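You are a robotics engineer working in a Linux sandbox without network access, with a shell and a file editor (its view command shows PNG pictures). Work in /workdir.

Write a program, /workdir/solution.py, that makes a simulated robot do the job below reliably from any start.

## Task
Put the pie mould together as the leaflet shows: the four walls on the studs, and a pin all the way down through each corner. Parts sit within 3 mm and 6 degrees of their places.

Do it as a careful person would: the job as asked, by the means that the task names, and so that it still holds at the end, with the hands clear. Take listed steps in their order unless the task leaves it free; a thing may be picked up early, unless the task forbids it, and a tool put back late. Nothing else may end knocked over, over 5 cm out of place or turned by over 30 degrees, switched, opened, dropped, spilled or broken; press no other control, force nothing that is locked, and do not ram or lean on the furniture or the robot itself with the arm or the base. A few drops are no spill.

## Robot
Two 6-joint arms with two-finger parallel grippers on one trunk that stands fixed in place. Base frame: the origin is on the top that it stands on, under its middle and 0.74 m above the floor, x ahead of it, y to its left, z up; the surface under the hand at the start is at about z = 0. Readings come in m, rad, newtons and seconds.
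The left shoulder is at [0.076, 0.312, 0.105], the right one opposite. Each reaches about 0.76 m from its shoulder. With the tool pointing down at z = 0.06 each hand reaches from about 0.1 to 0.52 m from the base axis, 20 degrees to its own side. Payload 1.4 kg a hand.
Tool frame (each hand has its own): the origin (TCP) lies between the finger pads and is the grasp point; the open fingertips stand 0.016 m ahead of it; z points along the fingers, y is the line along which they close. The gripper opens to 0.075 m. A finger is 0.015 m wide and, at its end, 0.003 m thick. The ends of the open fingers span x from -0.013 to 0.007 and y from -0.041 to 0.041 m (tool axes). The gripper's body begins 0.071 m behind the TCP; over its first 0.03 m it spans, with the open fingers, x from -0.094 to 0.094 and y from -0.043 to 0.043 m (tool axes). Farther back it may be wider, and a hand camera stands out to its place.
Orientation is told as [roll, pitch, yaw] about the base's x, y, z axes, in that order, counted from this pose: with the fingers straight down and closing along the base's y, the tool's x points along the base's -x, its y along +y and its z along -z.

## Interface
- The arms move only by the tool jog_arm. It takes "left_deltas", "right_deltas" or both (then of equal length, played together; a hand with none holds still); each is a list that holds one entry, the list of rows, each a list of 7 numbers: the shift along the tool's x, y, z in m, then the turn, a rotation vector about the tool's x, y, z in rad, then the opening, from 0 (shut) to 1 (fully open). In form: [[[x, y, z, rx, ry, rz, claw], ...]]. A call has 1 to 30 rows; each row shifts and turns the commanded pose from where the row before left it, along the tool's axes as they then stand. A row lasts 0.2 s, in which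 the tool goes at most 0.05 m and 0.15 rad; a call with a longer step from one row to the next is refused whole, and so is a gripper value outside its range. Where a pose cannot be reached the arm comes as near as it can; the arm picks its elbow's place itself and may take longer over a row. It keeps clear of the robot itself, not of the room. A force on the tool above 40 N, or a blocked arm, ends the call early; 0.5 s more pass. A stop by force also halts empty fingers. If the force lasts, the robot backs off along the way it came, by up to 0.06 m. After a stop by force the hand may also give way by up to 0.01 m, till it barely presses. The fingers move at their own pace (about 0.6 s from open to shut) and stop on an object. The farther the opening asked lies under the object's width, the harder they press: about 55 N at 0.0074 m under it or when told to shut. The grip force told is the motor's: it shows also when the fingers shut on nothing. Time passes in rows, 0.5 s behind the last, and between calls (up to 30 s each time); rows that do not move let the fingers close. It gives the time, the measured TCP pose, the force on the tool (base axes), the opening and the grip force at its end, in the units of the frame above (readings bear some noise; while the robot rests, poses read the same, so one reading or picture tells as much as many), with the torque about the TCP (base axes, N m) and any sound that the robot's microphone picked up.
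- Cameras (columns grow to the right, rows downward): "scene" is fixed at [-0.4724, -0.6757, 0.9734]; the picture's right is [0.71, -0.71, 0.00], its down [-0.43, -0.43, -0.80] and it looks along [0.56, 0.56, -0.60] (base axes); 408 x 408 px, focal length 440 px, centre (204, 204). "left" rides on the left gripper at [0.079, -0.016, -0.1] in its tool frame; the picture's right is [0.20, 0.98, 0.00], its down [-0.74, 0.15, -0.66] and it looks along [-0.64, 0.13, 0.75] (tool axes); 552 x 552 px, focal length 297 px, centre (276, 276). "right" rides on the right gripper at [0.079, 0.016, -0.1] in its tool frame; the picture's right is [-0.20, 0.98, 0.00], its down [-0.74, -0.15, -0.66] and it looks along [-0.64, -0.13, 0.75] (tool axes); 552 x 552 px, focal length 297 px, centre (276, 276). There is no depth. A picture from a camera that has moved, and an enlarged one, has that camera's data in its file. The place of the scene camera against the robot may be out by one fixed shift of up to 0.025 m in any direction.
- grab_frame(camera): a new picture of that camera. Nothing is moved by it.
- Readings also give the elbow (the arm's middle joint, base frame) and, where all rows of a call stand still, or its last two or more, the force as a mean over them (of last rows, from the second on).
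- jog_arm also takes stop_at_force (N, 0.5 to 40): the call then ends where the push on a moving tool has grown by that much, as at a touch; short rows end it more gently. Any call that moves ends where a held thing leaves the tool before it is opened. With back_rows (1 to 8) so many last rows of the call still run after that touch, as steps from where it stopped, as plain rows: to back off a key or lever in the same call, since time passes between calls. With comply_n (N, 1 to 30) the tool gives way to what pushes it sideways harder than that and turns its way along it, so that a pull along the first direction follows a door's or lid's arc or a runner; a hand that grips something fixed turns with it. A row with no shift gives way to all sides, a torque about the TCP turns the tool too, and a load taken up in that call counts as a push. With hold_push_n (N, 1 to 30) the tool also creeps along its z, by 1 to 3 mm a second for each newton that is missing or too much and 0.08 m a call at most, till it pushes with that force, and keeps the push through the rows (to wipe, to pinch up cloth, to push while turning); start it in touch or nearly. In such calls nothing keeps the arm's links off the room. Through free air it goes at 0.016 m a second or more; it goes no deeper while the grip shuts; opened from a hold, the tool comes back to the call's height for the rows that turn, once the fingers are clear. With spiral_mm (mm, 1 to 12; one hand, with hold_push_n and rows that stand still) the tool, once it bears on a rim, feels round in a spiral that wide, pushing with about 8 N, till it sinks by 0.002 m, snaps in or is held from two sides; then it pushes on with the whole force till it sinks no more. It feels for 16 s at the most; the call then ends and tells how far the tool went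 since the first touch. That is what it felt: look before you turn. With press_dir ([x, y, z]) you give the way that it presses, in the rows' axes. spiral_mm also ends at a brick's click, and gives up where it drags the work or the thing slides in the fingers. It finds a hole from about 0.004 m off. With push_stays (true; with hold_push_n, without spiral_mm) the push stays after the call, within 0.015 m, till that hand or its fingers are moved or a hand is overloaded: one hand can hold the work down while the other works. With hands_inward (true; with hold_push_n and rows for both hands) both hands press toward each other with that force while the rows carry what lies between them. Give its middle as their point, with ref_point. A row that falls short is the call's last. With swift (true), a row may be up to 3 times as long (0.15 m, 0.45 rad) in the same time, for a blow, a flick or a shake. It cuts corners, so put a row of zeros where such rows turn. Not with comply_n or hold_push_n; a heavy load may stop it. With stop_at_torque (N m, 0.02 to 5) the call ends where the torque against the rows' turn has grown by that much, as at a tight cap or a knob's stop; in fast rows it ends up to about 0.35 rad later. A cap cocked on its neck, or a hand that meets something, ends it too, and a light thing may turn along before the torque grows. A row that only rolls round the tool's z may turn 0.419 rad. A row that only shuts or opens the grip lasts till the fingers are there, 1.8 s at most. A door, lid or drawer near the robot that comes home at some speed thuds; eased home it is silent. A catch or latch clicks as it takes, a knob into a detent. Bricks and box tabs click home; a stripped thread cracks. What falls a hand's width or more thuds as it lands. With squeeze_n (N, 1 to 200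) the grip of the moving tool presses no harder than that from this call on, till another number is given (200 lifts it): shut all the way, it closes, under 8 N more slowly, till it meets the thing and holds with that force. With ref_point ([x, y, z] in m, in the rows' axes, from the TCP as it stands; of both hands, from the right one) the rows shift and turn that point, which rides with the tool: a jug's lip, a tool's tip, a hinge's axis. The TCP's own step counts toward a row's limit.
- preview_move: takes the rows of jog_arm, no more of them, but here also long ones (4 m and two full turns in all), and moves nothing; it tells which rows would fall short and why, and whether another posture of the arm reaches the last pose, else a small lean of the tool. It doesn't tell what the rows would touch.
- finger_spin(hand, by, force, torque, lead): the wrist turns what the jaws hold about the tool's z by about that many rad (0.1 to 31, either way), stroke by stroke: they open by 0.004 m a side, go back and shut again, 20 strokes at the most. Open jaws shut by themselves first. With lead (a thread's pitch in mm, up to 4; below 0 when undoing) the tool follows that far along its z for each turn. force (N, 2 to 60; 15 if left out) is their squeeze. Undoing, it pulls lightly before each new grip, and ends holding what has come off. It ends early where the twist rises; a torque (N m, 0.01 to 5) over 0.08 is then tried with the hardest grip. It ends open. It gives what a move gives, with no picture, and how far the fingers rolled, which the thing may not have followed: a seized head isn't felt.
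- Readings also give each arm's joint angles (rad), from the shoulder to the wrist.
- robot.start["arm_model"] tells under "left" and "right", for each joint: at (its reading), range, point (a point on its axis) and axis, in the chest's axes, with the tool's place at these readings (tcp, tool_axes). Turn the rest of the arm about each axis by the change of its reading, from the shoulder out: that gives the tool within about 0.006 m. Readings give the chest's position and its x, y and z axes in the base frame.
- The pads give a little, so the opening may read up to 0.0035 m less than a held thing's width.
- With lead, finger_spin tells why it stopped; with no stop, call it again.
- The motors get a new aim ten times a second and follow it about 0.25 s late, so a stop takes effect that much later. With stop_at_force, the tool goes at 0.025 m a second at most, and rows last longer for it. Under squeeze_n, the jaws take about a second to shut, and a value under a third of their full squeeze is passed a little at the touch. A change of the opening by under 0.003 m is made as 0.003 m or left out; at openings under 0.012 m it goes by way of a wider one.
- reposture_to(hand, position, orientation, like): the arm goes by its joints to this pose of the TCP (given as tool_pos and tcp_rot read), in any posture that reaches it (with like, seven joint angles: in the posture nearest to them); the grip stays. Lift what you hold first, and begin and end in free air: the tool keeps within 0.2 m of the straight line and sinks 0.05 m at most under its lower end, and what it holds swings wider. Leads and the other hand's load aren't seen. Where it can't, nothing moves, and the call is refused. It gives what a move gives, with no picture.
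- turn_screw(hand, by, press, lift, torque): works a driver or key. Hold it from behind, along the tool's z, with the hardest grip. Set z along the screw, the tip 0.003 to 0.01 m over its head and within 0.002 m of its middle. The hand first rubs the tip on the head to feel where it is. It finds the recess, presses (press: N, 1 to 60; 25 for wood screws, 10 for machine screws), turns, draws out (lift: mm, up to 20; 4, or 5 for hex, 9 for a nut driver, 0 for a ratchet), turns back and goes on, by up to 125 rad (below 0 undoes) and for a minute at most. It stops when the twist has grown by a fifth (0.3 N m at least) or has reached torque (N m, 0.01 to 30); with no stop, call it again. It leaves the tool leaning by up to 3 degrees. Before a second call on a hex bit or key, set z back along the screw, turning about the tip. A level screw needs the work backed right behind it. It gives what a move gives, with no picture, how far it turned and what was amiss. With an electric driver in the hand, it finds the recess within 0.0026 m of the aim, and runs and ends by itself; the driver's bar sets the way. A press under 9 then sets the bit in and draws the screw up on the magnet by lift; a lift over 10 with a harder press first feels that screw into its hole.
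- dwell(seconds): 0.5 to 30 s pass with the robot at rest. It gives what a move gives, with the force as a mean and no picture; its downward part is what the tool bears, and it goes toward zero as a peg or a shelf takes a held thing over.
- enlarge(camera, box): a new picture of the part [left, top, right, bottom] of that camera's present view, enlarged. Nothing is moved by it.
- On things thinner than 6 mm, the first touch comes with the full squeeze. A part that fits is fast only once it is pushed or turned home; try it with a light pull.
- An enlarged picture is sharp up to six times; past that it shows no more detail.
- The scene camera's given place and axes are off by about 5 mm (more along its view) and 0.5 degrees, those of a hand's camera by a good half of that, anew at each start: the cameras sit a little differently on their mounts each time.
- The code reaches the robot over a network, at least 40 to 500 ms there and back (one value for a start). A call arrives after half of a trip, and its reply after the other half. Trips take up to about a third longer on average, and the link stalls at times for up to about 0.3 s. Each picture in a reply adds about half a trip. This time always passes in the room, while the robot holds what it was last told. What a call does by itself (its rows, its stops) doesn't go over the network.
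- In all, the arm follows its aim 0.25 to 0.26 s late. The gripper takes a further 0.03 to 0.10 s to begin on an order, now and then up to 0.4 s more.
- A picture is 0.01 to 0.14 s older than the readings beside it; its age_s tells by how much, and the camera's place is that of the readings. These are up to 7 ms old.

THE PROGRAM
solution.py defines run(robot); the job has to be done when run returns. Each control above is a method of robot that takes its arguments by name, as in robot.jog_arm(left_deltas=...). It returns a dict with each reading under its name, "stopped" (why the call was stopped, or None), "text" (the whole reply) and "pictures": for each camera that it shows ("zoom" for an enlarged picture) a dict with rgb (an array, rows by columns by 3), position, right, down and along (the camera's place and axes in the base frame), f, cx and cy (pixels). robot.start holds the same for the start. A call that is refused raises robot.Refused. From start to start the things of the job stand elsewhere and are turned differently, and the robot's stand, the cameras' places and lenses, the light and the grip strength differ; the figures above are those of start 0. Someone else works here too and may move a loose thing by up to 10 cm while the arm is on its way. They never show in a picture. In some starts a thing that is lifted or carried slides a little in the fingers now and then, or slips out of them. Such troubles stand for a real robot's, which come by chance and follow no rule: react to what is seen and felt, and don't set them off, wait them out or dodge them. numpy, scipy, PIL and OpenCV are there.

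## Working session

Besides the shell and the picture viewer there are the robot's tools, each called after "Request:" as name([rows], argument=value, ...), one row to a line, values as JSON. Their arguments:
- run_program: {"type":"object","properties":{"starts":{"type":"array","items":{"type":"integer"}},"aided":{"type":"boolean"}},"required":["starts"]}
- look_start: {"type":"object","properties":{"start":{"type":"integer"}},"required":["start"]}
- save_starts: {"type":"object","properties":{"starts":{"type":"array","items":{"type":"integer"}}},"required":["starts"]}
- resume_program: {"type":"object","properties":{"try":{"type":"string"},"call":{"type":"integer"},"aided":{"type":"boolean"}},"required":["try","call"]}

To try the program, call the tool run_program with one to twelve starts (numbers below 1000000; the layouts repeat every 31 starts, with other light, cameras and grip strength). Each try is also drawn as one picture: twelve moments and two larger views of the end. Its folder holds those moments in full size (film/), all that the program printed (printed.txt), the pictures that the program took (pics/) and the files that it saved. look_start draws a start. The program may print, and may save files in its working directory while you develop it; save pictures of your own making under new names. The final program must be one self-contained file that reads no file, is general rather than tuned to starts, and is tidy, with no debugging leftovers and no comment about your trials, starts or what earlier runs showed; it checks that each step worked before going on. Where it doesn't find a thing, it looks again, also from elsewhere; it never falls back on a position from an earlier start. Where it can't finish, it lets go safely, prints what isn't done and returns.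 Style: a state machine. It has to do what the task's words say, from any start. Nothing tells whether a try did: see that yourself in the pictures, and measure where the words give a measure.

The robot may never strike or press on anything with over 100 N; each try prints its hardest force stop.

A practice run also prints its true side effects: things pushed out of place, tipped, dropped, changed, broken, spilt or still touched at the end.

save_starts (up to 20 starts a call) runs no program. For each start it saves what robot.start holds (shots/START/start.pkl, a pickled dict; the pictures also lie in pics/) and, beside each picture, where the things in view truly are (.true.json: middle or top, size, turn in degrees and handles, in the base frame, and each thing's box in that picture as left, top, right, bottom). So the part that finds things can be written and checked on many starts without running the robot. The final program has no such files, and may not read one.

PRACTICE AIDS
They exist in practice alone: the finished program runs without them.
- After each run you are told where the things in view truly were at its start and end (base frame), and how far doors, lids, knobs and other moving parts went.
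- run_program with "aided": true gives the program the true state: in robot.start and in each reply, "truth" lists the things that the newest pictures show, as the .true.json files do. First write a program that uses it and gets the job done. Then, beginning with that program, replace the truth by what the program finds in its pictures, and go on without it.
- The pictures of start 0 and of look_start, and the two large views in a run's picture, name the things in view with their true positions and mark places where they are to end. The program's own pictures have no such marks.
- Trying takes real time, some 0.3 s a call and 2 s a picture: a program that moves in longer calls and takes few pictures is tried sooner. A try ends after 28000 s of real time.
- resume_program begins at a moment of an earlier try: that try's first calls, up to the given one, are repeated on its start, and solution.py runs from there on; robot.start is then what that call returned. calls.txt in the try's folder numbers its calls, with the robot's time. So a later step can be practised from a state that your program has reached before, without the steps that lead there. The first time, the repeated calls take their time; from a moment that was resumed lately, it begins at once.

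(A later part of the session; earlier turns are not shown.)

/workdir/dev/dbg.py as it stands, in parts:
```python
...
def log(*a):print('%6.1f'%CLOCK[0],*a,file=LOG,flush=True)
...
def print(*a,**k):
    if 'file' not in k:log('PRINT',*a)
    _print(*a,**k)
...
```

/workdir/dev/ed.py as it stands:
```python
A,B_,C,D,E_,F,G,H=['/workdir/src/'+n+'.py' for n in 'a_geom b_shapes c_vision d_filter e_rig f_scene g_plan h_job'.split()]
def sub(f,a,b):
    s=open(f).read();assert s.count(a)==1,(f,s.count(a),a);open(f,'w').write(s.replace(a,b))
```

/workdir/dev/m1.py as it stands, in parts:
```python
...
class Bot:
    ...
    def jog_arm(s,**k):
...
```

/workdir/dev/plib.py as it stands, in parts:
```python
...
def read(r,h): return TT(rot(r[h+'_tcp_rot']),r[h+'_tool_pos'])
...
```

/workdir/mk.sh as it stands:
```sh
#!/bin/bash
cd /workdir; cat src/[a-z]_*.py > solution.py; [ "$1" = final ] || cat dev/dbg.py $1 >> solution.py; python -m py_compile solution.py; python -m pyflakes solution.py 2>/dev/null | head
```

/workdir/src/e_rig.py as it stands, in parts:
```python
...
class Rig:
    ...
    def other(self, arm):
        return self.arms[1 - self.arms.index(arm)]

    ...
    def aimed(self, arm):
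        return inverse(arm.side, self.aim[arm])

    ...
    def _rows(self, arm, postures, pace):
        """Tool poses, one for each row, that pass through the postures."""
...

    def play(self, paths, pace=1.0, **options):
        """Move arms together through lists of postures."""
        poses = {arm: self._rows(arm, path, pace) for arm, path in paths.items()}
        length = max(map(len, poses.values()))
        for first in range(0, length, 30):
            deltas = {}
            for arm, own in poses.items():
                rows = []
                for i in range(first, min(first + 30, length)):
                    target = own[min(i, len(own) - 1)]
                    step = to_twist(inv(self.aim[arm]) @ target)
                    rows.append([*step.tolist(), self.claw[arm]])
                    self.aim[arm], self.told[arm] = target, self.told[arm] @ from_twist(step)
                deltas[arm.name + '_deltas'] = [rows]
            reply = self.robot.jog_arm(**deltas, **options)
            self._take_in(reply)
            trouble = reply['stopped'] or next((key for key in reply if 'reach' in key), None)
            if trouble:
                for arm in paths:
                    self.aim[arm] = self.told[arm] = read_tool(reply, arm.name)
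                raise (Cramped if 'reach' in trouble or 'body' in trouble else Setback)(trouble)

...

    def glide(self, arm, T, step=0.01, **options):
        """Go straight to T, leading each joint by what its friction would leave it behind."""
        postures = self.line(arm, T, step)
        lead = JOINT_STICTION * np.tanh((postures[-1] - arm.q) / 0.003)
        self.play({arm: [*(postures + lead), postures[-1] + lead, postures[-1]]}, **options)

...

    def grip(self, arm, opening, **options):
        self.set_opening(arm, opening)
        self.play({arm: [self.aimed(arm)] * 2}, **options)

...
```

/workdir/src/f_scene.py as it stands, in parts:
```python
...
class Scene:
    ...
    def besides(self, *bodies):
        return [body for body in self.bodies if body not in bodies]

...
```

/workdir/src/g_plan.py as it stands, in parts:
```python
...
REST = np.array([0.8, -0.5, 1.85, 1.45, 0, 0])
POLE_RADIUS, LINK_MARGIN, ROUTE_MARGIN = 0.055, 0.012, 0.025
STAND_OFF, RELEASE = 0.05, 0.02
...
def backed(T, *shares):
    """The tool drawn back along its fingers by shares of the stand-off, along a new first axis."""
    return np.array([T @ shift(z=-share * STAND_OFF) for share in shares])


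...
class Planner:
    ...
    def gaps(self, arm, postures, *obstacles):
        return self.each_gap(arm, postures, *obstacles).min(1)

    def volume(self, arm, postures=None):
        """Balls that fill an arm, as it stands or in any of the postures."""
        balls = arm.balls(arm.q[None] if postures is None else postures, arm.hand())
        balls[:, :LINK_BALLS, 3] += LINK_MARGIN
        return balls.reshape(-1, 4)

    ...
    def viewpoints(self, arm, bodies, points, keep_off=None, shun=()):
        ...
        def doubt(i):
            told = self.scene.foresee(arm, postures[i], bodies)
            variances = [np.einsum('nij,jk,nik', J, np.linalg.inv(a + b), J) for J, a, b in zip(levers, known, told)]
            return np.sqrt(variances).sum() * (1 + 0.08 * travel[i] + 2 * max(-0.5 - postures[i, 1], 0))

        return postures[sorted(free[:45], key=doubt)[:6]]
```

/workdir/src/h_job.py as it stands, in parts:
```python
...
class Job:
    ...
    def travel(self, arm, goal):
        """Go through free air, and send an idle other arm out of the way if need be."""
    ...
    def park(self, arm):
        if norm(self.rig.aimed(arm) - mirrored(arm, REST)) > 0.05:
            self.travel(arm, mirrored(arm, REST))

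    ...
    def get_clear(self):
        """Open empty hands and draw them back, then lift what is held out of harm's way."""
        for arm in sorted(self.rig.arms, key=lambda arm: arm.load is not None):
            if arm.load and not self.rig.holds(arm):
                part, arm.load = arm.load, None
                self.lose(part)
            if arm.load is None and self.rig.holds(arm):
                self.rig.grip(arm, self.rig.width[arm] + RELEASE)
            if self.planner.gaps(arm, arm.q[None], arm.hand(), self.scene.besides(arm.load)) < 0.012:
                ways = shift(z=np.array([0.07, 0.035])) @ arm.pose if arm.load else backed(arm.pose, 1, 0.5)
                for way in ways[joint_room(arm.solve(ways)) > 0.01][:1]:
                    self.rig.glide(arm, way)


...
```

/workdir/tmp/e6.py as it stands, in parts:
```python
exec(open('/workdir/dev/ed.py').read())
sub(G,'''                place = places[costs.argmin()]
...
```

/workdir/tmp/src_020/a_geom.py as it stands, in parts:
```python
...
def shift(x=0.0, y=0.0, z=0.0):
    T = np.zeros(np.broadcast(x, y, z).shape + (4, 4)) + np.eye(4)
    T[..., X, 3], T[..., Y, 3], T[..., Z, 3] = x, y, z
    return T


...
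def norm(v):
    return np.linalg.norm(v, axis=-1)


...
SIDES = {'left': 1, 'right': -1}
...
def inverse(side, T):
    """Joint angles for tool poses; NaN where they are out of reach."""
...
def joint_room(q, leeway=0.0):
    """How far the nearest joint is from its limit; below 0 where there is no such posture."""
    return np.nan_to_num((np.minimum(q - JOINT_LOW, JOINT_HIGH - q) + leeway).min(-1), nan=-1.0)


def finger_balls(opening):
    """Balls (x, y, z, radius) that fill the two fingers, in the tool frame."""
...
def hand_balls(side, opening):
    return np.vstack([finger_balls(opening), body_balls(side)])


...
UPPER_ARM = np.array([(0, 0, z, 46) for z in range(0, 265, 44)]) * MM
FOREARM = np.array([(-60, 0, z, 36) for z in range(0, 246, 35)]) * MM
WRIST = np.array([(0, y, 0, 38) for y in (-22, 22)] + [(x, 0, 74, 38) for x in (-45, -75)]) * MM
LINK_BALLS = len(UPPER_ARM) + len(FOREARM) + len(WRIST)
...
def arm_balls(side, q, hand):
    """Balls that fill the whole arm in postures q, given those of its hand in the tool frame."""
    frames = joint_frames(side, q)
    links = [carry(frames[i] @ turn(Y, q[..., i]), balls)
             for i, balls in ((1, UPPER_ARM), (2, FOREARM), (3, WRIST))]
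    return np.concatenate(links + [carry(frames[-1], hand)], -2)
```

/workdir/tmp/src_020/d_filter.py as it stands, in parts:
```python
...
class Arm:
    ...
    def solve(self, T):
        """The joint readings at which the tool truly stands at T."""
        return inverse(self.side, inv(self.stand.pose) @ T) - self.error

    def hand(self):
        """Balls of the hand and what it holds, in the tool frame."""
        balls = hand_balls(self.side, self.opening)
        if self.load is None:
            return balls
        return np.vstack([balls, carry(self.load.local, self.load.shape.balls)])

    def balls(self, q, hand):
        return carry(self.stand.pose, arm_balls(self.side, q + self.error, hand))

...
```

```bash
cd /workdir; ls runs | tail -12; grep -v "^ *[0-9.]* *v[0-9]" runs/023_start92/log.txt | sed -n 1,110p | cut -c1-170
```

```text
022_start77
022_start78
022_start83
022_start88
023_start79
023_start82
023_start84
023_start86
023_start87
023_start91
023_start92
024_start92
   0.0 SURVEY
  30.4    found floor0 [ 0.206 -0.059  0.007] yaw -20 tilt -0 None on None
  30.4    found parts board1 [ 0.296 -0.335  0.02 ] yaw -1 tilt 0 None on None
  30.4    found parts board2 [0.315 0.28  0.021] yaw -4 tilt 0 None on None
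  30.4    found leaflet3 [0.639 0.29  0.126] yaw 10 tilt 0 None on None
  30.4    found long4 [ 0.488 -0.175  0.005] yaw -58 tilt -100 None on None
  30.4    found long5 [0.366 0.277 0.045] yaw 87 tilt -0 None on None
  30.4    found short6 [0.442 0.239 0.045] yaw -89 tilt 0 None on None
  30.4    found short7 [ 0.429 -0.4    0.042] yaw -85 tilt -1 None on None
  30.4    found pin8 [ 0.215 -0.419  0.051] yaw 90 tilt 0 None on parts board1
  30.4    found pin9 [0.278 0.318 0.053] yaw 85 tilt 0 None on parts board2
  30.4    found pin10 [0.241 0.371 0.053] yaw 84 tilt 0 None on parts board2
  30.4    found pin11 [ 0.256 -0.369  0.051] yaw 85 tilt 0 None on parts board1
  30.4 FETCH long5 left slot 0 cost 0.5 grip[0.0 0.4 52.2 0.0 180.0 0.0] 0.034
  30.4    route l 1 [0.46 0.07 1.83 1.13 0.69 0.7 ]
  63.2   grasp left long5 grip[0.0 0.4 52.2 0.0 180.0 0.0] 0.034 up
  63.2    route l 1 [ 0.03  0.09  1.74  1.19 -0.04 -1.46]
  69.8    glide l miss [-1.4 -0.  -1.7] 0.3deg F [-2.  0. -2.]
  71.0    glide l miss [ 0.3 -0.4  0.8] 0.2deg F [-0.  1.  0.]
  73.3    glide l miss [-0.4  0.2  0.4] 0.3deg F [-3. -1. -1.]
  74.5    grip l 0 -> 0.0027 52.0
  76.7    glide l miss [ 0.3 -0.  -5. ] 0.7deg F [-2.  0. -3.]
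  76.7 LINE_UP long5 left slot 0 cost 0.5 grip[0.0 0.4 52.2 0.0 180.0 0.0] 0.034
  76.7    route l 2 [-1.1   0.48  1.2   1.35 -0.02 -0.74]
  85.8    glide l miss [ 2.3  1.7 -5.4] 0.8deg F [-0.  0. -2.]
  87.0    glide l miss [ 1.2 -0.3 -3.7] 0.3deg F [ 2. -4. -1.]
  88.5    glide l miss [ 0.   1.5 -2. ] 0.5deg F [-1.  1. -3.]
  89.7    glide l miss [-0.6 -0.2 -0.9] 0.2deg F [ 0.  0. -2.]
  90.9    glide l miss [-0.1 -0.3 -0.5] 0.2deg F [ 0. -1. -1.]
  90.9    route r 1 [ 0.23 -0.55  2.46  0.97 -0.9  -1.64]
  99.4    glide l miss [-0.3 -0.6 -0.9] 0.3deg F [ 1.  0. -3.]
 100.6    glide l miss [-0.3 -0.4 -0.7] 0.3deg F [-0.  1. -3.]
 101.8    glide l miss [ 0.3  0.  -0.1] 0.2deg F [-1.  3. -4.]
 104.2    glide l miss [0.5 0.  0. ] 0.2deg F [ 3. -8. -1.]
 105.5    glide l miss [-0.6  0.2 -0.2] 0.1deg F [-0.  1. -3.]
 106.7    glide l miss [-0.8 -0.7  0.3] 0.2deg F [ 2. -2. -2.]
 107.9    glide l miss [0.9 0.1 0.2] 0.2deg F [ 2. -5. -1.]
 107.9 LOWER
 111.4    glide l miss [-0.6 -0.3  3.9] 0.2deg F [ 2. -3. -0.]
 111.4    berth long5 0 0.3 0.2 0.4 0.0 -0.1 -0.1
 113.9    grip l 0.02 -> 0.0197 0.1
 116.1    glide l miss [-0.1 -0.1  5.3] 0.5deg F [ 1. -2.  1.]
 116.1 CHECK
 116.1    sits v26 long5 True q0.68 n135 d[0.1 1.9 -0.5 1.3 0.3 0.6] spin 0
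 116.1 FETCH long4 right slot 1 cost 14.4 grip[0.0 -3.7 30.0 -80.0 0.0 0.0] 0.075
 116.1    route l 1 [ 0.8  -0.5   1.85  1.45  0.    0.  ]
 123.5    route r 1 [ 0.14  0.14  1.93  0.68 -0.37 -1.45]
 126.6   grasp right long4 grip[0.0 -3.7 30.0 -80.0 0.0 0.0] 0.075 gnd
 126.6    route r 1 [ 0.37  0.76  1.02  1.43  0.03 -1.78]
 132.9    glide r miss [ 1.4 -0.5 -0.9] 0.3deg F [ 0.  0. -0.]
 134.1    glide r miss [ 0.2 -0.5 -0.5] 0.2deg F [-1. -0. -1.]
 136.3    glide r miss [-0.3 -0.4  4.8] 0.2deg F [1. 1. 2.]
 138.1    grip r 0 -> 0.0636 51.3
 140.5    glide r miss [-2.4 -1.4 -9.4] 1.2deg F [-8. -2. -4.]
 140.5 HAND_OVER long4 right slot 1 cost 14.5 grip[0.0 -3.7 30.0 -80.0 0.0 0.0] 0.075
 140.5    route r 1 [ 1.04 -0.12  2.24 -0.06 -0.3  -1.84]
 147.1    route l 1 [ 0.06  0.23  1.97  1.45  1.01 -1.06]
 151.8   grasp left long4 grip[40.0 0.4 52.2 0.0 180.0 0.0] 0.034 up
 151.8    route l 2 [-0.29  0.06  1.42  1.4   0.6  -0.16]
 158.7    glide l miss [-0.   1.6 -0.6] 0.3deg F [-3. -1. -3.]
 159.9    glide l miss [ 0.3  1.  -0.2] 0.2deg F [2. 0. 1.]
 162.1    glide l miss [-0.2 -0.3 -0.2] 0.1deg F [-1. -0. -1.]
 163.4    grip l 0 -> 0.0027 52.3
 164.6    grip r 0.0782 -> 0.075 0.0
 166.6    glide r miss [0.9 0.9 0.8] 0.2deg F [ 1.  1. -1.]
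 166.6    route r 1 [-0.8  -0.5   1.85  1.45 -0.   -0.  ]
 172.7 SET_ASIDE long4 left slot 1 cost 14.5 grip[40.0 0.4 52.2 0.0 180.0 0.0] 0.034
 172.7    route l 2 [-1.15 -0.03  1.84  1.21 -0.08  1.73]
 195.4    glide l miss [-5.8  2.7 -4.2] 1.9deg F [-0. -1. -0.]
 196.6    glide l miss [-2.1  0.3 -2.1] 0.6deg F [ 1.  0. -0.]
 197.9    glide l miss [ 0.  -0.2 -0.9] 0.2deg F [ 1. -3.  1.]
 197.9    route r 1 [ 0.3  -0.49  2.16  1.13 -0.82 -0.06]
 204.6    glide l miss [ 0.6 -0.6  0.8] 0.5deg F [-0.  1. -0.]
 205.8    glide l miss [1.  0.1 0.2] 0.4deg F [-1.  3.  0.]
 207.0    glide l miss [0.4 0.  0.1] 0.2deg F [-1. -1. -0.]
 209.2    glide l miss [-0.8  1.6 -0.2] 0.4deg F [-1.  1.  0.]
 211.5    glide l miss [0.6 0.3 0.5] 0.1deg F [-1.  2. -1.]
 211.5    berth long4 None 18.8 131.7 -2.4 0.0 0.1 -143.8
 212.7    grip l 0.023 -> 0.0228 0.1
 214.9    glide l miss [ 3.2 -1.6  3.5] 1.3deg F [-2.  3. -2.]
 214.9 FETCH long4 left slot 1 cost 0.5 grip[4.1 0.4 52.5 178.5 0.0 -23.5] 0.034
 214.9    route r 1 [-0.8  -0.5   1.85  1.45 -0.   -0.  ]
 219.1    route l 1 [-0.77  0.07  1.75  1.    0.3   1.02]
 222.7   grasp left long4 grip[4.1 0.4 52.5 178.5 0.0 -23.5] 0.034 up
 222.7    route l 1 [-0.88  0.02  1.85  1.03 -0.27 -1.12]
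 230.5    glide l miss [-0.7  1.   1.2] 0.4deg F [-0.  0.  0.]
 232.7    glide l miss [ 0.   1.3 -0.2] 0.1deg F [-1.  0.  1.]
 233.9    glide l miss [0.8 0.3 0.9] 0.2deg F [ 1. -2. -0.]
 235.2    grip l 0 -> 0.0027 52.2
 237.4    glide l miss [-1.1  1.2 -3.7] 1.0deg F [ 1. -3. -1.]
 237.4 LINE_UP long4 left slot 1 cost 0.5 grip[4.1 0.4 52.5 178.5 0.0 -23.5] 0.034
 237.4    route l 2 [-1.32  0.54  1.08  1.25 -0.24 -0.93]
 244.2    glide l miss [ 0.5  3.3 -5.6] 1.4deg F [ 0.  0. -3.]
 245.4    glide l miss [ 0.   0.6 -2.7] 0.4deg F [-1.  5. -3.]
 246.8    glide l miss [-0.2  0.9 -1.6] 0.3deg F [-0. -1. -2.]
 248.1    glide l miss [-0.3  0.4  1.1] 0.2deg F [-1.  5. -4.]
 249.3    glide l miss [-0.1  0.1  0.7] 0.1deg F [-0.  0. -2.]
 249.3    route r 3 [ 2.41 -0.38  2.48  1.44  0.75 -0.73]
 263.3 PRINT Setback in line_up: right hand out of reach, approached as far as the arm can.
 263.3 RECOVER
 264.1 PRINT Setback in recover: left hand out of reach, approached as far as the arm can.
 264.1 RECOVER
 265.0 PRINT Setback in recover: left hand out of reach, approached as far as the arm can.
 265.0 RECOVER
 265.9 PRINT Setback in recover: left hand out of reach, approached as far as the arm can.
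 265.9 RECOVER
 266.7 PRINT Setback in recover: left hand out of reach, approached as far as the arm can.
 266.7 RECOVER
 267.5 PRINT Setback in recover: left hand out of reach, approached as far as the arm can.
 267.5 RECOVER
```

```bash
cd /workdir; cat dev/mock.py; cat dev/m1.py; cat dev/mrand.sh
```

```text
exec(open('/workdir/dev/lib.py').read())
def layout(s):
    out=[]
    for f in glob.glob(f'/workdir/shots/{s}/pics/*.true.json'):
        j=json.load(open(f));j=j if isinstance(j,list) else j.get('things',j)
        for t in j:
            if 'mould' in t['name'] and not any(u['name']==t['name'] and norm(np.array(u['centre'])-t['centre'])<.02 for u in out):out.append(t)
    if s==27:out.append(dict(name='short mould wall',centre=[.14,-.397,.01],yaw=88,tilt=90,foot_top_z=0))
    if s==13:out=[t for t in out if 'wall' not in t['name']]+[dict(name=n+' mould wall',centre=c,yaw=y,tilt=0,foot_top_z=0) for n,c,y in[('long',(.415,-.313,.043),-86),('short',(.219,.192,.043),31),('short',(.466,-.302,.043),116),('long',(.449,.295,.043),97)]]
    return out
def mock(s):
    r=Fake(0,0);r.start=pickle.load(open(f'/workdir/shots/{s}/start.pkl','rb'));sc=Scene(r);c=spread(1,1)
    for a in sc.rig.arms:a.stand.local=np.eye(4);a.q=mirrored(a,REST);sc.rig.aim[a]=sc.rig.told[a]=forward(a.side,a.q)
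    for t in layout(s):
        n=t['name'];T=true_pose(t)
        if 'floor' in n:sc.add(FLOOR,T,c)
        elif 'leaflet' in n:sc.add(LEAFLET,T@LEAFLET_REST,c)
        elif 'board' in n:sc.add(BOARDS[1 if 'pale' in n else -1],T,c)
        elif 'wall' in n:
            sh=LONG_WALL if 'long' in n else SHORT_WALL;ft=t['foot_top_z']
            Ts=[true_pose(dict(t,tilt=k*t['tilt'])) for k in(1,-1)]
            if t['tilt']>60:T=Ts[1] if t['tilt'] in(95,100) else Ts[0]
            sc.add(sh,T,c)
    for b in sc.every(*STANDS):
        for T in b.pose@STANDS[b.shape]:sc.add(PIN,T,c)
    return sc
_mock=mock
def mock(s):
    if s<1000:return _mock(s)
    rng=np.random.default_rng(s);base=s%31
    sc=_mock(base)
    for w in sc.every(*WALLS):sc.bodies.remove(w)
    fl=sc.floor
    for _ in range(200):
        T=shift(*(fl.pose[:2,3]+rng.uniform(-.04,.04,2)))@turn(Z,rng.uniform(0,6.3))
        if body_gaps(carry(T,FLOOR.balls)+(0,0,.004,0),sc.besides(fl)).min()>.0039 and .2<T[0,3]<.41:fl.local=T;break
    for side in(1,-1):
      for sh in WALLS:
        for k in range(5000):
            tilt=0 if rng.random()<.7 else rng.choice(TILTS[sh][1:])
            x,y=rng.uniform(.13,.51),side*rng.uniform(.05,.6 if side>0 else .48)
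            if np.hypot(x-.06,y-.3*side)>.5 or np.hypot(x-.06,y-.3*side)<.11:continue
            T=shift(x,y)@turn(Z,rng.uniform(0,6.3))@resting(sh,tilt)
            for b in sc.every(*STANDS):
                if (abs(apply(inv(b.pose)@T,sh.corners)[:,:2])<(.16,.145)).all():T[2,3]+=.012
            bl=carry(T,sh.balls)+(0,0,.003,0)
            if min(norm(bl[:,:2]-(.06,.3*side)).min()-.06,norm(bl[:,:2]).min()-.08)>0 and body_gaps(bl,sc.bodies).min()>.002 and body_gaps(bl+(0,0,.02,0),sc.every(*NEEDED)).min()>.012 and sc._has_room(sh,T,sc.every(*NEEDED)):
                sc.add(sh,T,spread(1,1));break
    return sc
exec(open('/workdir/dev/mock.py').read())
import os;os.chdir(os.environ.get('MOCKDIR','/workdir/tmp'));exec(open('/workdir/dev/dbg.py').read())
G={}
wrap(Job,'grasp',None,lambda j,arm,part,g:G.__setitem__(arm,g.width))
wrap(Job,'let_go',None,lambda j,arm,o:G.__setitem__(arm,0))
Scene.sits=lambda sc,v,p:(log('   spin',nm(p),round(heading(p.local)/DEG)),True)[1]
def selfgap(side,q,claw):
    q=q*(side,1,1,1,side,side);b=arm_balls(1,q,hand_balls(1,claw*.075));nf=len(finger_balls(.075));U=joint_frames(1,q)[1]@turn(Y,q[1])
    pts=np.vstack([apply(U,np.array([(0,y,z) for z in (0,.05,.1) for y in (-.02,.02)])),[(.06,.3,.035)]]);hb=b[LINK_BALLS:]
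    d=cdist(hb[:,:3],pts)-hb[:,3:]-[.035,.035,.038,.038,.033,.033,.083]
    d[:20]+=.0073;d[20:nf]-=.012;d[nf:nf+16]-=.027
    return d.min()
class Bot:
    class Refused(Exception):pass
    def __init__(s,n):
        s.start=pickle.load(open(f'/workdir/shots/{n%31}/start.pkl','rb'));s.T={h:read_tool(s.start,h) for h in SIDES};s.w={h:.075 for h in SIDES};s.t=0
    def jog_arm(s,**k):
        for h in SIDES:
            for r in k.get(h+'_deltas',[[]])[0]:
                assert norm(np.array(r[:3]))<.05 and norm(np.array(r[3:6]))<.15;s.T[h]=s.T[h]@from_twist(np.array(r[:6]));s.w[h]=r[6]*.075
                g=selfgap(SIDES[h],inverse(SIDES[h],s.T[h]),r[6])
                if g<.004:log('   SELF',h,round(g,3),inverse(SIDES[h],s.T[h]).round(2))
        s.t+=.2*max(len(k.get(h+'_deltas',[[]])[0]) for h in SIDES)+.8;o=dict(stopped=None,time_s=s.t)
        for a in JOB.rig.arms:
            h=a.name;o.update({h+'_tool_pos':s.T[h][:3,3],h+'_tcp_rot':Rotation.from_matrix((s.T[h]@inv(TOOL_DOWN))[:3,:3]).as_euler('xyz'),h+'_grip_width':max(s.w[h],G.get(a,0)),h+'_contact_force':[0,0,0],h+'_gripper_force':0})
        return o
def picture(rig,arm,box=None):return rig.robot.start['pictures'][arm.name]
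Rig.picture=picture
def observe(sc,v,b,slack=None):
    n=len(Outline(v,b.shape,b.pose,sc.besides(b)).weight);log('   see',v.arm.name[0],nm(b),n);return Fit(b.pose,0,0,1,n)
Scene.observe=observe
for n in map(int,sys.argv[1:]):
    def discover(sc,views):
        if not sc.bodies:
            for b in mock(n).bodies:sc.add(b.shape,b.pose,spread(1,1))
            for b in sc.every(PIN):sc.seat(b)
    Scene.discover=discover;Scene.missing=lambda sc:[] if sc.bodies else [FLOOR];log('=====',n);t0=time.time();B=Bot(n);run(B);_print(n,'sim',round(B.t),'cpu',round(time.time()-t0),'pics',len(DUMP));DUMP.clear()
#!/bin/bash
cd /workdir; d=tmp/mock$1; shift; mkdir -p $d; OMP_NUM_THREADS=1 OPENBLAS_NUM_THREADS=1 MOCKDIR=/workdir/$d nice -n 19 python -u dev/m1.py "$@" > $d/out.txt 2>&1
```

```bash
cd /workdir; cat tmp/probe.py; cat runs/024_start92/printed.txt | cut -c1-700 | head -40; cat dev/lib.py | head -30; grep -n "" runs/023_start92/calls.txt | sed -n '125,150p' | cut -c1-200
```

```text
def run(robot):
    s=robot.start;_print(s['text'][:1500])
    for h in SIDES:_print(h,inverse(SIDES[h],read_tool(s,h)).round(2),s[h+'_joint angles'])
    rows=[[[0,0,-.01,0,0,0,0]]*3]
    for h in SIDES:
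        r=robot.preview_move(**{h+'_deltas':rows});_print('PREVIEW',h,r['text'][:700])
    r=robot.jog_arm(left_deltas=rows);_print('JOG',[k for k in r if 'left' not in k and 'right' not in k or 'reach' in k],r['text'][:1200])
time_s: 263.3
left_tool_pos: [0.1739, -0.1282, 0.0889]
left_tcp_rot: [-0.091, -0.351, -0.338]
left_contact_force: [-0.7, 0.1, -1.9]
left_torque: [-0.05, 0.02, 0.03]
left_grip_width: 0.0027
left_gripper_force: 52.2
left_joint angles: [1.321, 0.513, 0.0, 1.314, 1.038, 1.808, 0.934]
left_elbow: [0.0968, 0.1551, 0.3351]
right_tool_pos: [0.1288, -0.1286, 0.3839]
right_tcp_rot: [-0.766, -0.904, 2.072]
right_contact_force: [2.7, -0.2, 0.9]
right_torque: [-0.01, -0.04, 0.07]
right_grip_width: 0.0
right_gripper_force: 39.6
right_joint angles: [1.576, -0.66, 0.0, 1.459, 1.265, 1.918, -0.319]
right_elbow: [0.0608, -0.4421, 0.314]
right hand out of reach, approached as far as the arm can: row 24 (row 24: the arm would meet the other arm; short by 0.012 m and 0.07 rad)
right joints allow a turn about the tool's z of: [2.967, -2.094]
chest position: [0.0001, -0.0, 0.105]
chest axes: [[1.0, 0.0, 0.0], [0.0, 1.0, 0.0], [0.0, 0.0, 1.0]]
left [-1.32  0.51  1.32  1.04 -0.24 -0.93] [1.321, 0.513, 0.0, 1.314, 1.038, 1.808, 0.934]
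right [ 1.57 -0.66  1.46  1.26  0.34 -0.32] [1.576, -0.66, 0.0, 1.459, 1.265, 1.918, -0.319]
PREVIEW left left hand would fall short: row 1, 2, 3 (row 1: the arm would meet the other arm; short by 0.01 m and 0.0 rad; no clear posture reaches the last pose from here; it does with the tool turned by [-0.227, 0.087, -0.087] rad about the base axes)
PREVIEW right every row is in reach
JOG ['stopped', 'text', 'time_s', 'left hand out of reach, approached as far as the arm can', 'chest position', 'chest axes', 'pictures'] time_s: 264.3
left_tool_pos: [0.1739, -0.1282, 0.0889]
left_tcp_rot: [-0.091, -0.351, -0.338]
left_contact_force: [0.6, 0.2, -2.2]
left_torque: [0.0, -0.01, 0.0]
left_grip_width: 0.0027
left_gripper_force: 51.9
left_joint angles: [1.321, 0.513, 0.0, 1.314, 1.038, 1.808, 0.934]
left_elbow: [0.0968, 0.1551, 0.3351]
left hand out of reach, approached as far as the arm can: row 1 (row 1: the arm would meet the other arm; short by 0.01 m and 0.0 rad)
right_tool_pos: [0.1279, -0.1286, 0.3837]
right_tcp_rot: [-0.754, -0.913, 2.058]
right_contact_force: [2.9, -0.5, 0.5]
right_torque: [-0.01, 0.01, 0.07]
right_grip_width: 0.0
import sys,pickle,glob,time,json
sys.path.insert(0,'/workdir');from tools_mont import mont
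for _f in sorted(glob.glob('/workdir/src/[a-y]_*.py')): exec(compile(open(_f).read(),_f,'exec'))
cv2.setNumThreads(1);np.set_printoptions(precision=4,suppress=True,linewidth=200)
def picpose(p): return pose(Rotation.from_matrix(np.c_[p['right'],p['down'],p['along']]),p['position'])
def readpose(r,h): return pose(Rotation.from_euler('xyz',r[h+'_tcp_rot']),r[h+'_tool_pos'])@TOOL_DOWN
def draw(v,items,scale=1,mask=True):
    im=v.rgb[...,::-1].copy()
    if mask: im[(v.free>0)&(cv2.erode(v.free,np.ones((3,3),np.uint8))==0)]=(255,0,255)
    im=cv2.resize(im,None,fx=scale,fy=scale,interpolation=cv2.INTER_CUBIC)
    for it in items:
        sh,T,col=it[:3];o=Outline(v,sh,T,it[3] if len(it)>3 else ())
        for a,b in zip((o.pixels+.5)*scale-.5,o.normals):
            t=np.array([b[1],-b[0]])*1.2;cv2.line(im,tuple(((a-t)*16).astype(int).tolist()),tuple(((a+t)*16).astype(int).tolist()),col,1,cv2.LINE_AA,4)
    return im
class Replay:
    class Refused(Exception):pass
    def __init__(s,path): s.log=pickle.load(open(path,'rb'));s.start=s.log[0][2];s.i=1
    def __getattr__(s,name):
        def call(**kw):
            n,k,r=s.log[s.i];assert n==name,(n,name,s.i);s.i+=1;return r
        return call
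def truths(log):
    out=[]
    for n,k,r in log:
        for t in r.get('truth') or []:
            if 'mould' in t['name'] and not any(u['name']==t['name'] and norm(np.array(u['centre'])-t['centre'])<.02 for u in out):out.append(t)
    return out
def true_pose(t):
    n=t['name'];c=np.array(t['centre']);y=t['yaw']*DEG
125:125 268.4 s jog_arm
126:126 269.2 s jog_arm
127:127 270.0 s jog_arm
128:128 270.9 s jog_arm
129:129 271.7 s jog_arm
130:130 272.5 s jog_arm
131:131 273.3 s jog_arm
132:132 274.2 s jog_arm
133:133 275.0 s jog_arm
134:134 275.8 s jog_arm
135:135 276.7 s jog_arm
136:136 277.5 s jog_arm
137:137 278.3 s jog_arm
138:138 279.2 s jog_arm
139:139 280.0 s jog_arm
140:140 280.8 s jog_arm
141:141 281.6 s jog_arm
142:142 282.5 s jog_arm
143:143 283.3 s jog_arm
144:144 284.1 s jog_arm
145:145 285.0 s jog_arm
146:146 285.8 s jog_arm
147:147 286.6 s jog_arm
```

```bash
cd /workdir; cat > tmp/t1.py <<'E'
exec(open('/workdir/dev/lib.py').read())
ql=np.array([-1.32,0.51,1.32,1.04,-0.24,-0.93]);qr=np.array([1.57,-0.66,1.46,1.26,0.34,-0.32])
L=arm_balls(1,ql,hand_balls(1,.003));R=arm_balls(-1,qr,hand_balls(-1,0))
d=cdist(L[:,:3],R[:,:3])-L[:,3:]-R[:,3]
nf=len(finger_balls(0))
names=['upper']*len(UPPER_ARM)+['fore']*len(FOREARM)+['wrist']*len(WRIST)+['finger']*nf+['palm']*16+['motor']*4+['cam']*5
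names=np.array(names)
for a in dict.fromkeys(names):
    print(a,{str(b):round(d[names==a][:,names==b].min()*1000) for b in dict.fromkeys(names)})
i,j=np.unravel_index(d.argmin(),d.shape);print(L[i],R[j])
E
python tmp/t1.py
```

```text
upper {'upper': 402, 'fore': 421, 'wrist': 343, 'finger': 228, 'palm': 272, 'motor': 297, 'cam': 338}
fore {'upper': 225, 'fore': 239, 'wrist': 187, 'finger': 21, 'palm': 100, 'motor': 123, 'cam': 128}
wrist {'upper': 140, 'fore': 221, 'wrist': 175, 'finger': 11, 'palm': 85, 'motor': 110, 'cam': 82}
finger {'upper': 126, 'fore': 355, 'wrist': 358, 'finger': 217, 'palm': 261, 'motor': 293, 'cam': 220}
palm {'upper': 110, 'fore': 318, 'wrist': 322, 'finger': 187, 'palm': 225, 'motor': 257, 'cam': 182}
motor {'upper': 147, 'fore': 279, 'wrist': 243, 'finger': 86, 'palm': 146, 'motor': 176, 'cam': 140}
cam {'upper': 128, 'fore': 348, 'wrist': 323, 'finger': 175, 'palm': 220, 'motor': 256, 'cam': 204}
[ 0.1382 -0.094   0.3308  0.038 ] [ 0.1336 -0.117   0.3748  0.0011]
```

```bash
cd /workdir; cp -r src tmp/src_023; cat > tmp/e1.py <<'E'
exec(open('/workdir/dev/ed.py').read())
sub(E_,'''    def play(self, paths, pace=1.0, **options):
        """Move arms together through lists of postures."""
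        poses = {arm: self._rows(arm, path, pace) for arm, path in paths.items()}
        length = max(map(len, poses.values()))
''','''    def play(self, paths, pace=1.0):
        """Move arms together through lists of postures; if they get cramped, go back a little."""
        poses = {arm: self._rows(arm, path, pace) for arm, path in paths.items()}
        trails = {arm: inverse(arm.side, np.array([self.aim[arm], *own])) for arm, own in poses.items()}
        try:
            self._send(poses)
        except Cramped:
            ways = {arm: trail[norm(trail - arm.q).argmin()::-1][:4] for arm, trail in trails.items()}
            self._send({arm: self._rows(arm, way, pace) for arm, way in ways.items()})
            raise

    def _send(self, poses):
        length = max(map(len, poses.values()))
''')
sub(E_,'self.robot.jog_arm(**deltas, **options)','self.robot.jog_arm(**deltas)')
sub(E_,'''                for arm in paths:
                    self.aim''','''                for arm in poses:
                    self.aim''')
sub(E_,'def glide(self, arm, T, step=0.01, **options):','def glide(self, arm, T, step=0.01):')
sub(E_,'postures[-1] + lead, postures[-1]]}, **options)','postures[-1] + lead, postures[-1]]})')
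sub(E_,'def grip(self, arm, opening, **options):','def grip(self, arm, opening):')
sub(E_,'[self.aimed(arm)] * 2}, **options)','[self.aimed(arm)] * 2})')
sub(G,'POLE_RADIUS, LINK_MARGIN, ROUTE_MARGIN = 0.055, 0.012, 0.025','POLE_RADIUS, LINK_MARGIN, OTHER_ARM_MARGIN, ROUTE_MARGIN = 0.055, 0.012, 0.03, 0.025')
sub(G,'''        balls = arm.balls(arm.q[None] if postures is None else postures, arm.hand())
        balls[:, :LINK_BALLS, 3] += LINK_MARGIN
''','''        balls = arm.balls(arm.q[None] if postures is None else postures, arm.hand())
        balls[:, :LINK_BALLS, 3] += OTHER_ARM_MARGIN + self.caution
''')
sub(G,'''            return np.sqrt(variances).sum() * (1 + 0.08 * travel[i] + 2 * max(-0.5 - postures[i, 1], 0))
''','''            awkward = 2 * max(-0.5 - postures[i, 1], 0) + max(abs(postures[i, 0]) - 1.3, 0)
            return np.sqrt(variances).sum() * (1 + 0.08 * travel[i] + awkward)
''')
sub(H,'''            if self.planner.gaps(arm, arm.q[None], arm.hand(), self.scene.besides(arm.load)) < 0.012:
                ways = shift(z=np.array([0.07, 0.035])) @ arm.pose if arm.load else backed(arm.pose, 1, 0.5)
                for way in ways[joint_room(arm.solve(ways)) > 0.01][:1]:
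                    self.rig.glide(arm, way)
''','''            with suppress(Setback):
                self.withdraw(arm)
                if self.rig.other(arm).load:
                    self.park(arm)

    def withdraw(self, arm):
        if self.planner.gaps(arm, arm.q[None], arm.hand(), self.scene.besides(arm.load)) < 0.012:
            ways = shift(z=np.array([0.07, 0.035])) @ arm.pose if arm.load else backed(arm.pose, 1, 0.5)
            for way in ways[joint_room(arm.solve(ways)) > 0.01][:1]:
                self.rig.glide(arm, way)
''')
s=open('/workdir/dev/m1.py').read()
s=s.replace('''        s.t+=.2*max''','''        if 1:
            qs={h:inverse(SIDES[h],s.T[h]) for h in SIDES}
        s.t+=.2*max''') if 0 else s
s=s.replace('''                if g<.004:log(''','''                o=[k for k in SIDES if k!=h][0];b1=arm_balls(SIDES[h],inverse(SIDES[h],s.T[h]),hand_balls(SIDES[h],s.w[h]));b2=arm_balls(SIDES[o],inverse(SIDES[o],s.T[o]),hand_balls(SIDES[o],s.w[o]))
                d=cdist(b1[:,:3],b2[:,:3])-b1[:,3:]-b2[:,3];d=min(d[:LINK_BALLS].min(),d[:,:LINK_BALLS].min())
                if d<.04:log('   ARMS',h,round(d,3))
                if g<.004:log(''')
open('/workdir/dev/m1.py','w').write(s)
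E
python tmp/e1.py; grep -n "options" src/*.py | head; ./mk.sh; (dev/mrand.sh A 30 18 27 1061 1092 &  dev/mrand.sh B 21 1030 1123 1154 1035; wait); cat tmp/mockA/out.txt tmp/mockB/out.txt; grep -c ARMS tmp/mock[AB]/log.txt
```

```text
src/g_plan.py:324:        effort, options = strain(own) + 5 * places[:, Z, 3], []
src/g_plan.py:333:                    options += [(costs[i], i, grip) for i in np.argsort(costs)[:20] if costs[i] < np.inf]
src/g_plan.py:335:        for _, i, grip in sorted(options, key=lambda option: option[0]):
src/h_job.py:101:        options = []
src/h_job.py:104:            options.append((costs[0] + 5 * (slot != self.step.slot), slot, places[0]))
src/h_job.py:105:        cost, slot, self.place = min(options, key=lambda option: option[0])
The pie mould is put together.
30 sim 416 cpu 50 pics 95
The pie mould is put together.
18 sim 438 cpu 80 pics 100
The pie mould is put together.
27 sim 428 cpu 74 pics 99
The pie mould is put together.
1061 sim 357 cpu 61 pics 91
The pie mould is put together.
1092 sim 406 cpu 69 pics 95
The pie mould is put together.
21 sim 382 cpu 42 pics 91
The pie mould is put together.
1030 sim 431 cpu 73 pics 96
The pie mould is put together.
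1123 sim 397 cpu 47 pics 95
The pie mould is put together.
1154 sim 428 cpu 70 pics 99
The pie mould is put together.
1035 sim 411 cpu 95 pics 95
tmp/mockA/log.txt:0
tmp/mockB/log.txt:0
```

```bash
cd /workdir; grep -B32 -A14 "PRINT Setback" runs/023_start84/log.txt | cut -c1-150; echo ======; grep -B12 -A32 "PRINT Setback" runs/023_start87/log.txt | cut -c1-150
```

```text
 203.9    v35 l x1.0 floor0 q0.71 n395 d[-0.4 -0.3 1.0 0.2 0.5 -0.8] 
 203.9    v35 l x1.0 short4 q0.72 n115 d[0.0 0.1 -0.1 -0.0 0.0 0.2] hold[0.5 0.6 0.1 -0.1 -0.2 -0.2]
 206.8    glide l miss [ 0.4  1.4 -2.1] 0.6deg F [-10.   2.  -6.]
 208.5    glide l miss [-0.4  1.2 -5.3] 0.9deg F [ 5. -1. -0.]
 210.0    glide l miss [ 0.4  1.1 -1.7] 0.2deg F [-6.  1. -4.]
 210.0    route r 1 [ 0.75  0.08  1.49  0.96 -0.2  -0.67]
 216.8    v36 r x4.0 floor0 q0.51 n259 d[0.5 3.1 0.8 0.5 -0.4 -0.4] 
 216.8    v36 r x4.0 short4 q0.61 n165 d[0.9 -0.3 -0.2 0.1 0.6 0.2] hold[-0.0 0.7 0.8 -0.1 0.3 -0.3]
 216.8    v37 l x1.6 floor0 q0.55 n268 d[0.2 -0.0 0.5 -0.1 0.1 -0.3] 
 216.8    v37 l x1.6 short4 q0.74 n118 d[-0.2 -0.0 -0.1 -0.1 -0.3 0.0] hold[0.2 0.7 0.7 -0.1 -0.0 -0.3]
 224.0    glide l miss [-0.6 -0.7 -1.3] 0.4deg F [ 2. -1.  0.]
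 225.5    glide l miss [-0.  -0.5 -0.4] 0.2deg F [ 2. -1. -0.]
 227.0    glide l miss [-0.8 -0.3  0.7] 0.2deg F [-1. -0. -2.]
 228.5    glide l miss [ 1.2 -0.1  3.2] 0.4deg F [ 2. -0. -0.]
 228.5    v38 r x4.0 floor0 q0.50 n278 d[-0.2 -0.1 -0.3 0.1 -0.4 -0.2] 
 228.5    v38 r x4.0 short4 q0.63 n149 d[0.8 -0.3 -0.0 0.1 0.4 -0.1] hold[-0.1 0.7 1.0 -0.1 0.3 -0.3]
 228.5    v39 l x1.6 floor0 q0.62 n238 d[0.9 -0.4 -0.9 0.2 0.4 0.1] 
 228.5    v39 l x1.6 short4 q0.68 n109 d[-0.4 -0.0 0.1 -0.0 -0.2 -0.0] hold[-0.1 0.8 1.6 -0.1 0.2 -0.3]
 233.4    glide l miss [-1.  -0.3 -2.7] 0.1deg F [-0.  0. -2.]
 234.9    glide l miss [-0.  -0.3  0.5] 0.1deg F [-3.  1. -2.]
 234.9    v40 r x3.9 floor0 q0.49 n274 d[-0.1 -0.1 -0.2 0.1 -0.3 -0.1] 
 234.9    v40 r x3.9 short4 q0.59 n134 d[0.6 0.1 -0.1 0.1 0.1 -0.0] hold[-0.4 0.8 1.8 -0.1 0.3 -0.3]
 234.9    v41 l x1.6 floor0 q0.66 n237 d[0.6 -0.2 -0.3 0.1 0.2 0.1] 
 234.9    v41 l x1.6 short4 q0.68 n103 d[-0.4 -0.1 0.3 -0.1 -0.2 -0.0] hold[-0.2 0.8 1.9 -0.0 0.2 -0.3]
 240.1    glide l miss [-0.1 -0.5  0.9] 0.2deg F [ 0. -1. -1.]
 241.6    glide l miss [-0.2 -0.2  0.7] 0.2deg F [-1. -0. -1.]
 241.6    v42 r x3.9 floor0 q0.50 n272 d[-0.1 -0.1 -0.1 0.1 -0.2 -0.1] 
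 241.6    v42 r x3.9 short4 q0.61 n136 d[0.4 0.2 0.1 0.1 0.1 -0.1] hold[-0.5 0.8 1.9 -0.0 0.3 -0.3]
 241.6    v43 l x1.6 floor0 q0.64 n238 d[0.2 -0.2 -0.1 0.1 0.3 0.0] 
 241.6    v43 l x1.6 short4 q0.68 n102 d[-0.5 -0.1 0.2 0.0 -0.1 -0.1] hold[-0.3 0.8 2.0 -0.0 0.2 -0.3]
 241.6 LOWER
 247.7    glide l miss [-0.4 -1.  13.4] 0.7deg F [-3.  1.  4.]
 247.7 PRINT Setback in lower: the short wall does not go down.
 247.7 RECOVER
 250.9    glide l miss [ 3.1 -0.2  2.2] 0.7deg F [-5.  1. -4.]
 250.9    v44 l x1.4 short4 q0.73 n117 d[-0.6 0.6 1.0 0.0 -0.2 0.3] hold[0.2 0.5 0.9 -0.1 -0.0 -0.2]
 250.9 LINE_UP short4 left slot 1 cost 1.1 grip[-4.1 0.4 52.5 0.0 165.0 0.0] 0.034
 250.9    route l 1 [-0.31  0.71  0.78  1.42  0.23  0.92]
 253.0    v45 l x1.0 floor0 q0.66 n400 d[0.4 1.1 0.8 0.1 0.0 0.0] 
 253.0    v45 l x1.0 short4 q0.71 n116 d[0.1 0.0 0.5 0.1 -0.3 0.1] hold[0.2 0.5 0.7 -0.2 -0.3 -0.3]
 255.9    glide l miss [-0.2  0.5 -1.8] 0.6deg F [10. -3.  3.]
 257.6    glide l miss [-0.7  0.5 -5.9] 0.9deg F [ 2. -1. -1.]
 259.1    glide l miss [ 1.   1.  -1.4] 0.2deg F [-6.  1. -4.]
 259.1    route r 1 [ 0.81  0.25  1.47  0.83  0.06 -0.28]
 262.1    v46 r x3.7 floor0 q0.51 n260 d[0.8 0.3 0.9 0.0 -0.4 -0.2] 
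 262.1    v46 r x3.7 short4 q0.64 n145 d[0.6 0.2 -0.3 0.0 0.5 0.2] hold[-0.2 0.6 1.2 -0.1 0.2 -0.4]
 262.1    v47 l x1.6 floor0 q0.55 n271 d[-0.4 -0.1 0.3 -0.2 0.0 -0.4] 
======
 222.7    glide r miss [0.9 2.5 1.2] 0.4deg F [2. 2. 2.]
 222.7 CHECK
 222.7    v44 l x3.0 floor0 q0.59 n242 d[0.2 0.1 -0.2 -0.1 -0.1 0.0] 
 222.7    sits v44 short4 True q0.69 n125 d[0.4 -0.6 0.8 0.0 0.3 0.1] spin -90
 222.7 FETCH short6 left slot 0 cost 13.5 grip[0.0 20.5 1.5 0.0 127.3 -127.3] 0.024
 222.7    route r 1 [-0.8  -0.5   1.85  1.45 -0.   -0.  ]
 230.3    route l 1 [0.04 0.17 1.79 1.29 0.44 0.51]
 233.8    v45 l x1.5 short6 q0.15 n267 UNSEEN d[3.7 2.2 5.2 2.4 -3.8 3.5] 
 233.8    route l 1 [-0.37 -0.06  2.01  1.15 -0.24 -0.79]
 238.5    v46 l x1.0 short6 q0.18 n232 UNSEEN d[0.8 4.1 4.0 -3.2 2.3 -3.5] 
 238.5    route l 1 [-1.08  0.    2.04  1.44 -0.86 -1.74]
 243.0    v47 l x1.9 short6 q0.13 n243 UNSEEN d[2.6 2.2 5.0 -3.3 1.9 1.1] 
 243.0 PRINT Setback in fetch: the short wall is not where it was.
 243.0 RECOVER
 243.0 SURVEY
 243.0    route l 1 [ 0.8  -0.5   1.85  1.45  0.    0.  ]
 277.0    found floor0 [0.39  0.098 0.007] yaw -92 tilt 0 None on None
 277.0    found parts board1 [ 0.428 -0.235  0.02 ] yaw 12 tilt 0 None on None
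 277.0    found parts board2 [0.292 0.379 0.021] yaw 2 tilt 0 None on None
 277.0    found leaflet3 [0.581 0.342 0.127] yaw 0 tilt 0 None on None
 277.0    found short4 [ 0.385 -0.002  0.038] yaw 178 tilt 0 1 on floor0
 277.0    found long5 [0.345 0.1   0.037] yaw 88 tilt -0 1 on floor0
 277.0    found long7 [0.435 0.096 0.038] yaw -92 tilt 0 0 on floor0
 277.0    found pin8 [ 0.396 -0.278  0.051] yaw 100 tilt -0 None on parts board1
 277.0    found pin9 [0.251 0.413 0.052] yaw 92 tilt -0 None on parts board2
 277.0    found pin10 [0.209 0.461 0.052] yaw 93 tilt -0 None on parts board2
 277.0    found pin11 [ 0.368 -0.335  0.051] yaw 106 tilt -0 None on parts board1
 277.0    found short12 [0.232 0.2   0.01 ] yaw 4 tilt 90 None on None
 277.0 INSPECT
 277.0    route l 1 [-0.27  0.02  1.86  0.78  0.48 -0.14]
 301.3    v62 l x1.0 floor0 q0.64 n745 d[0.4 -1.6 -0.5 0.0 -0.4 -0.2] 
 301.3    sits v62 short4 True q0.60 n114 d[-0.1 0.5 0.0 0.2 0.1 -0.2] spin -90
 301.3    sits v62 long5 True q0.72 n312 d[0.3 0.0 0.1 -0.2 0.1 0.2] spin 180
 301.3    sits v62 long7 True q0.64 n129 d[0.1 0.4 0.1 0.8 0.0 0.1] spin 0
 301.3 FETCH short12 left slot 0 cost 14.3 grip[0.0 20.5 1.5 0.0 127.3 -127.3] 0.014
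 301.3    route l 1 [-0.14  0.12  1.96  1.23  0.56  0.82]
 307.2    v63 l x1.3 short12 q0.69 n255 d[-2.3 0.5 -1.3 0.2 0.4 0.2] 
 307.2   grasp left short12 grip[0.0 20.5 1.5 0.0 127.3 -127.3] 0.014 flange
 307.2    route l 1 [-0.29 -0.13  2.15  1.14  0.02 -0.4 ]
 312.1    v64 l x1.0 short12 q0.68 n164 d[0.4 -0.6 1.3 0.2 -0.4 -0.0] 
 313.9    glide l miss [-0.4  0.3 -2.5] 0.2deg F [-1.  0. -1.]
 315.1    glide l miss [ 0.4  0.4 -1.3] 0.1deg F [-1. -0.  0.]
 317.3    glide l miss [-0.5  0.8 -0.5] 0.3deg F [-5.  1. -1.]
 318.7    grip l 0 -> 0.0025 55.0
 320.9    glide l miss [-0.1  0.4 -2.2] 0.3deg F [ 0. -0.  1.]
```

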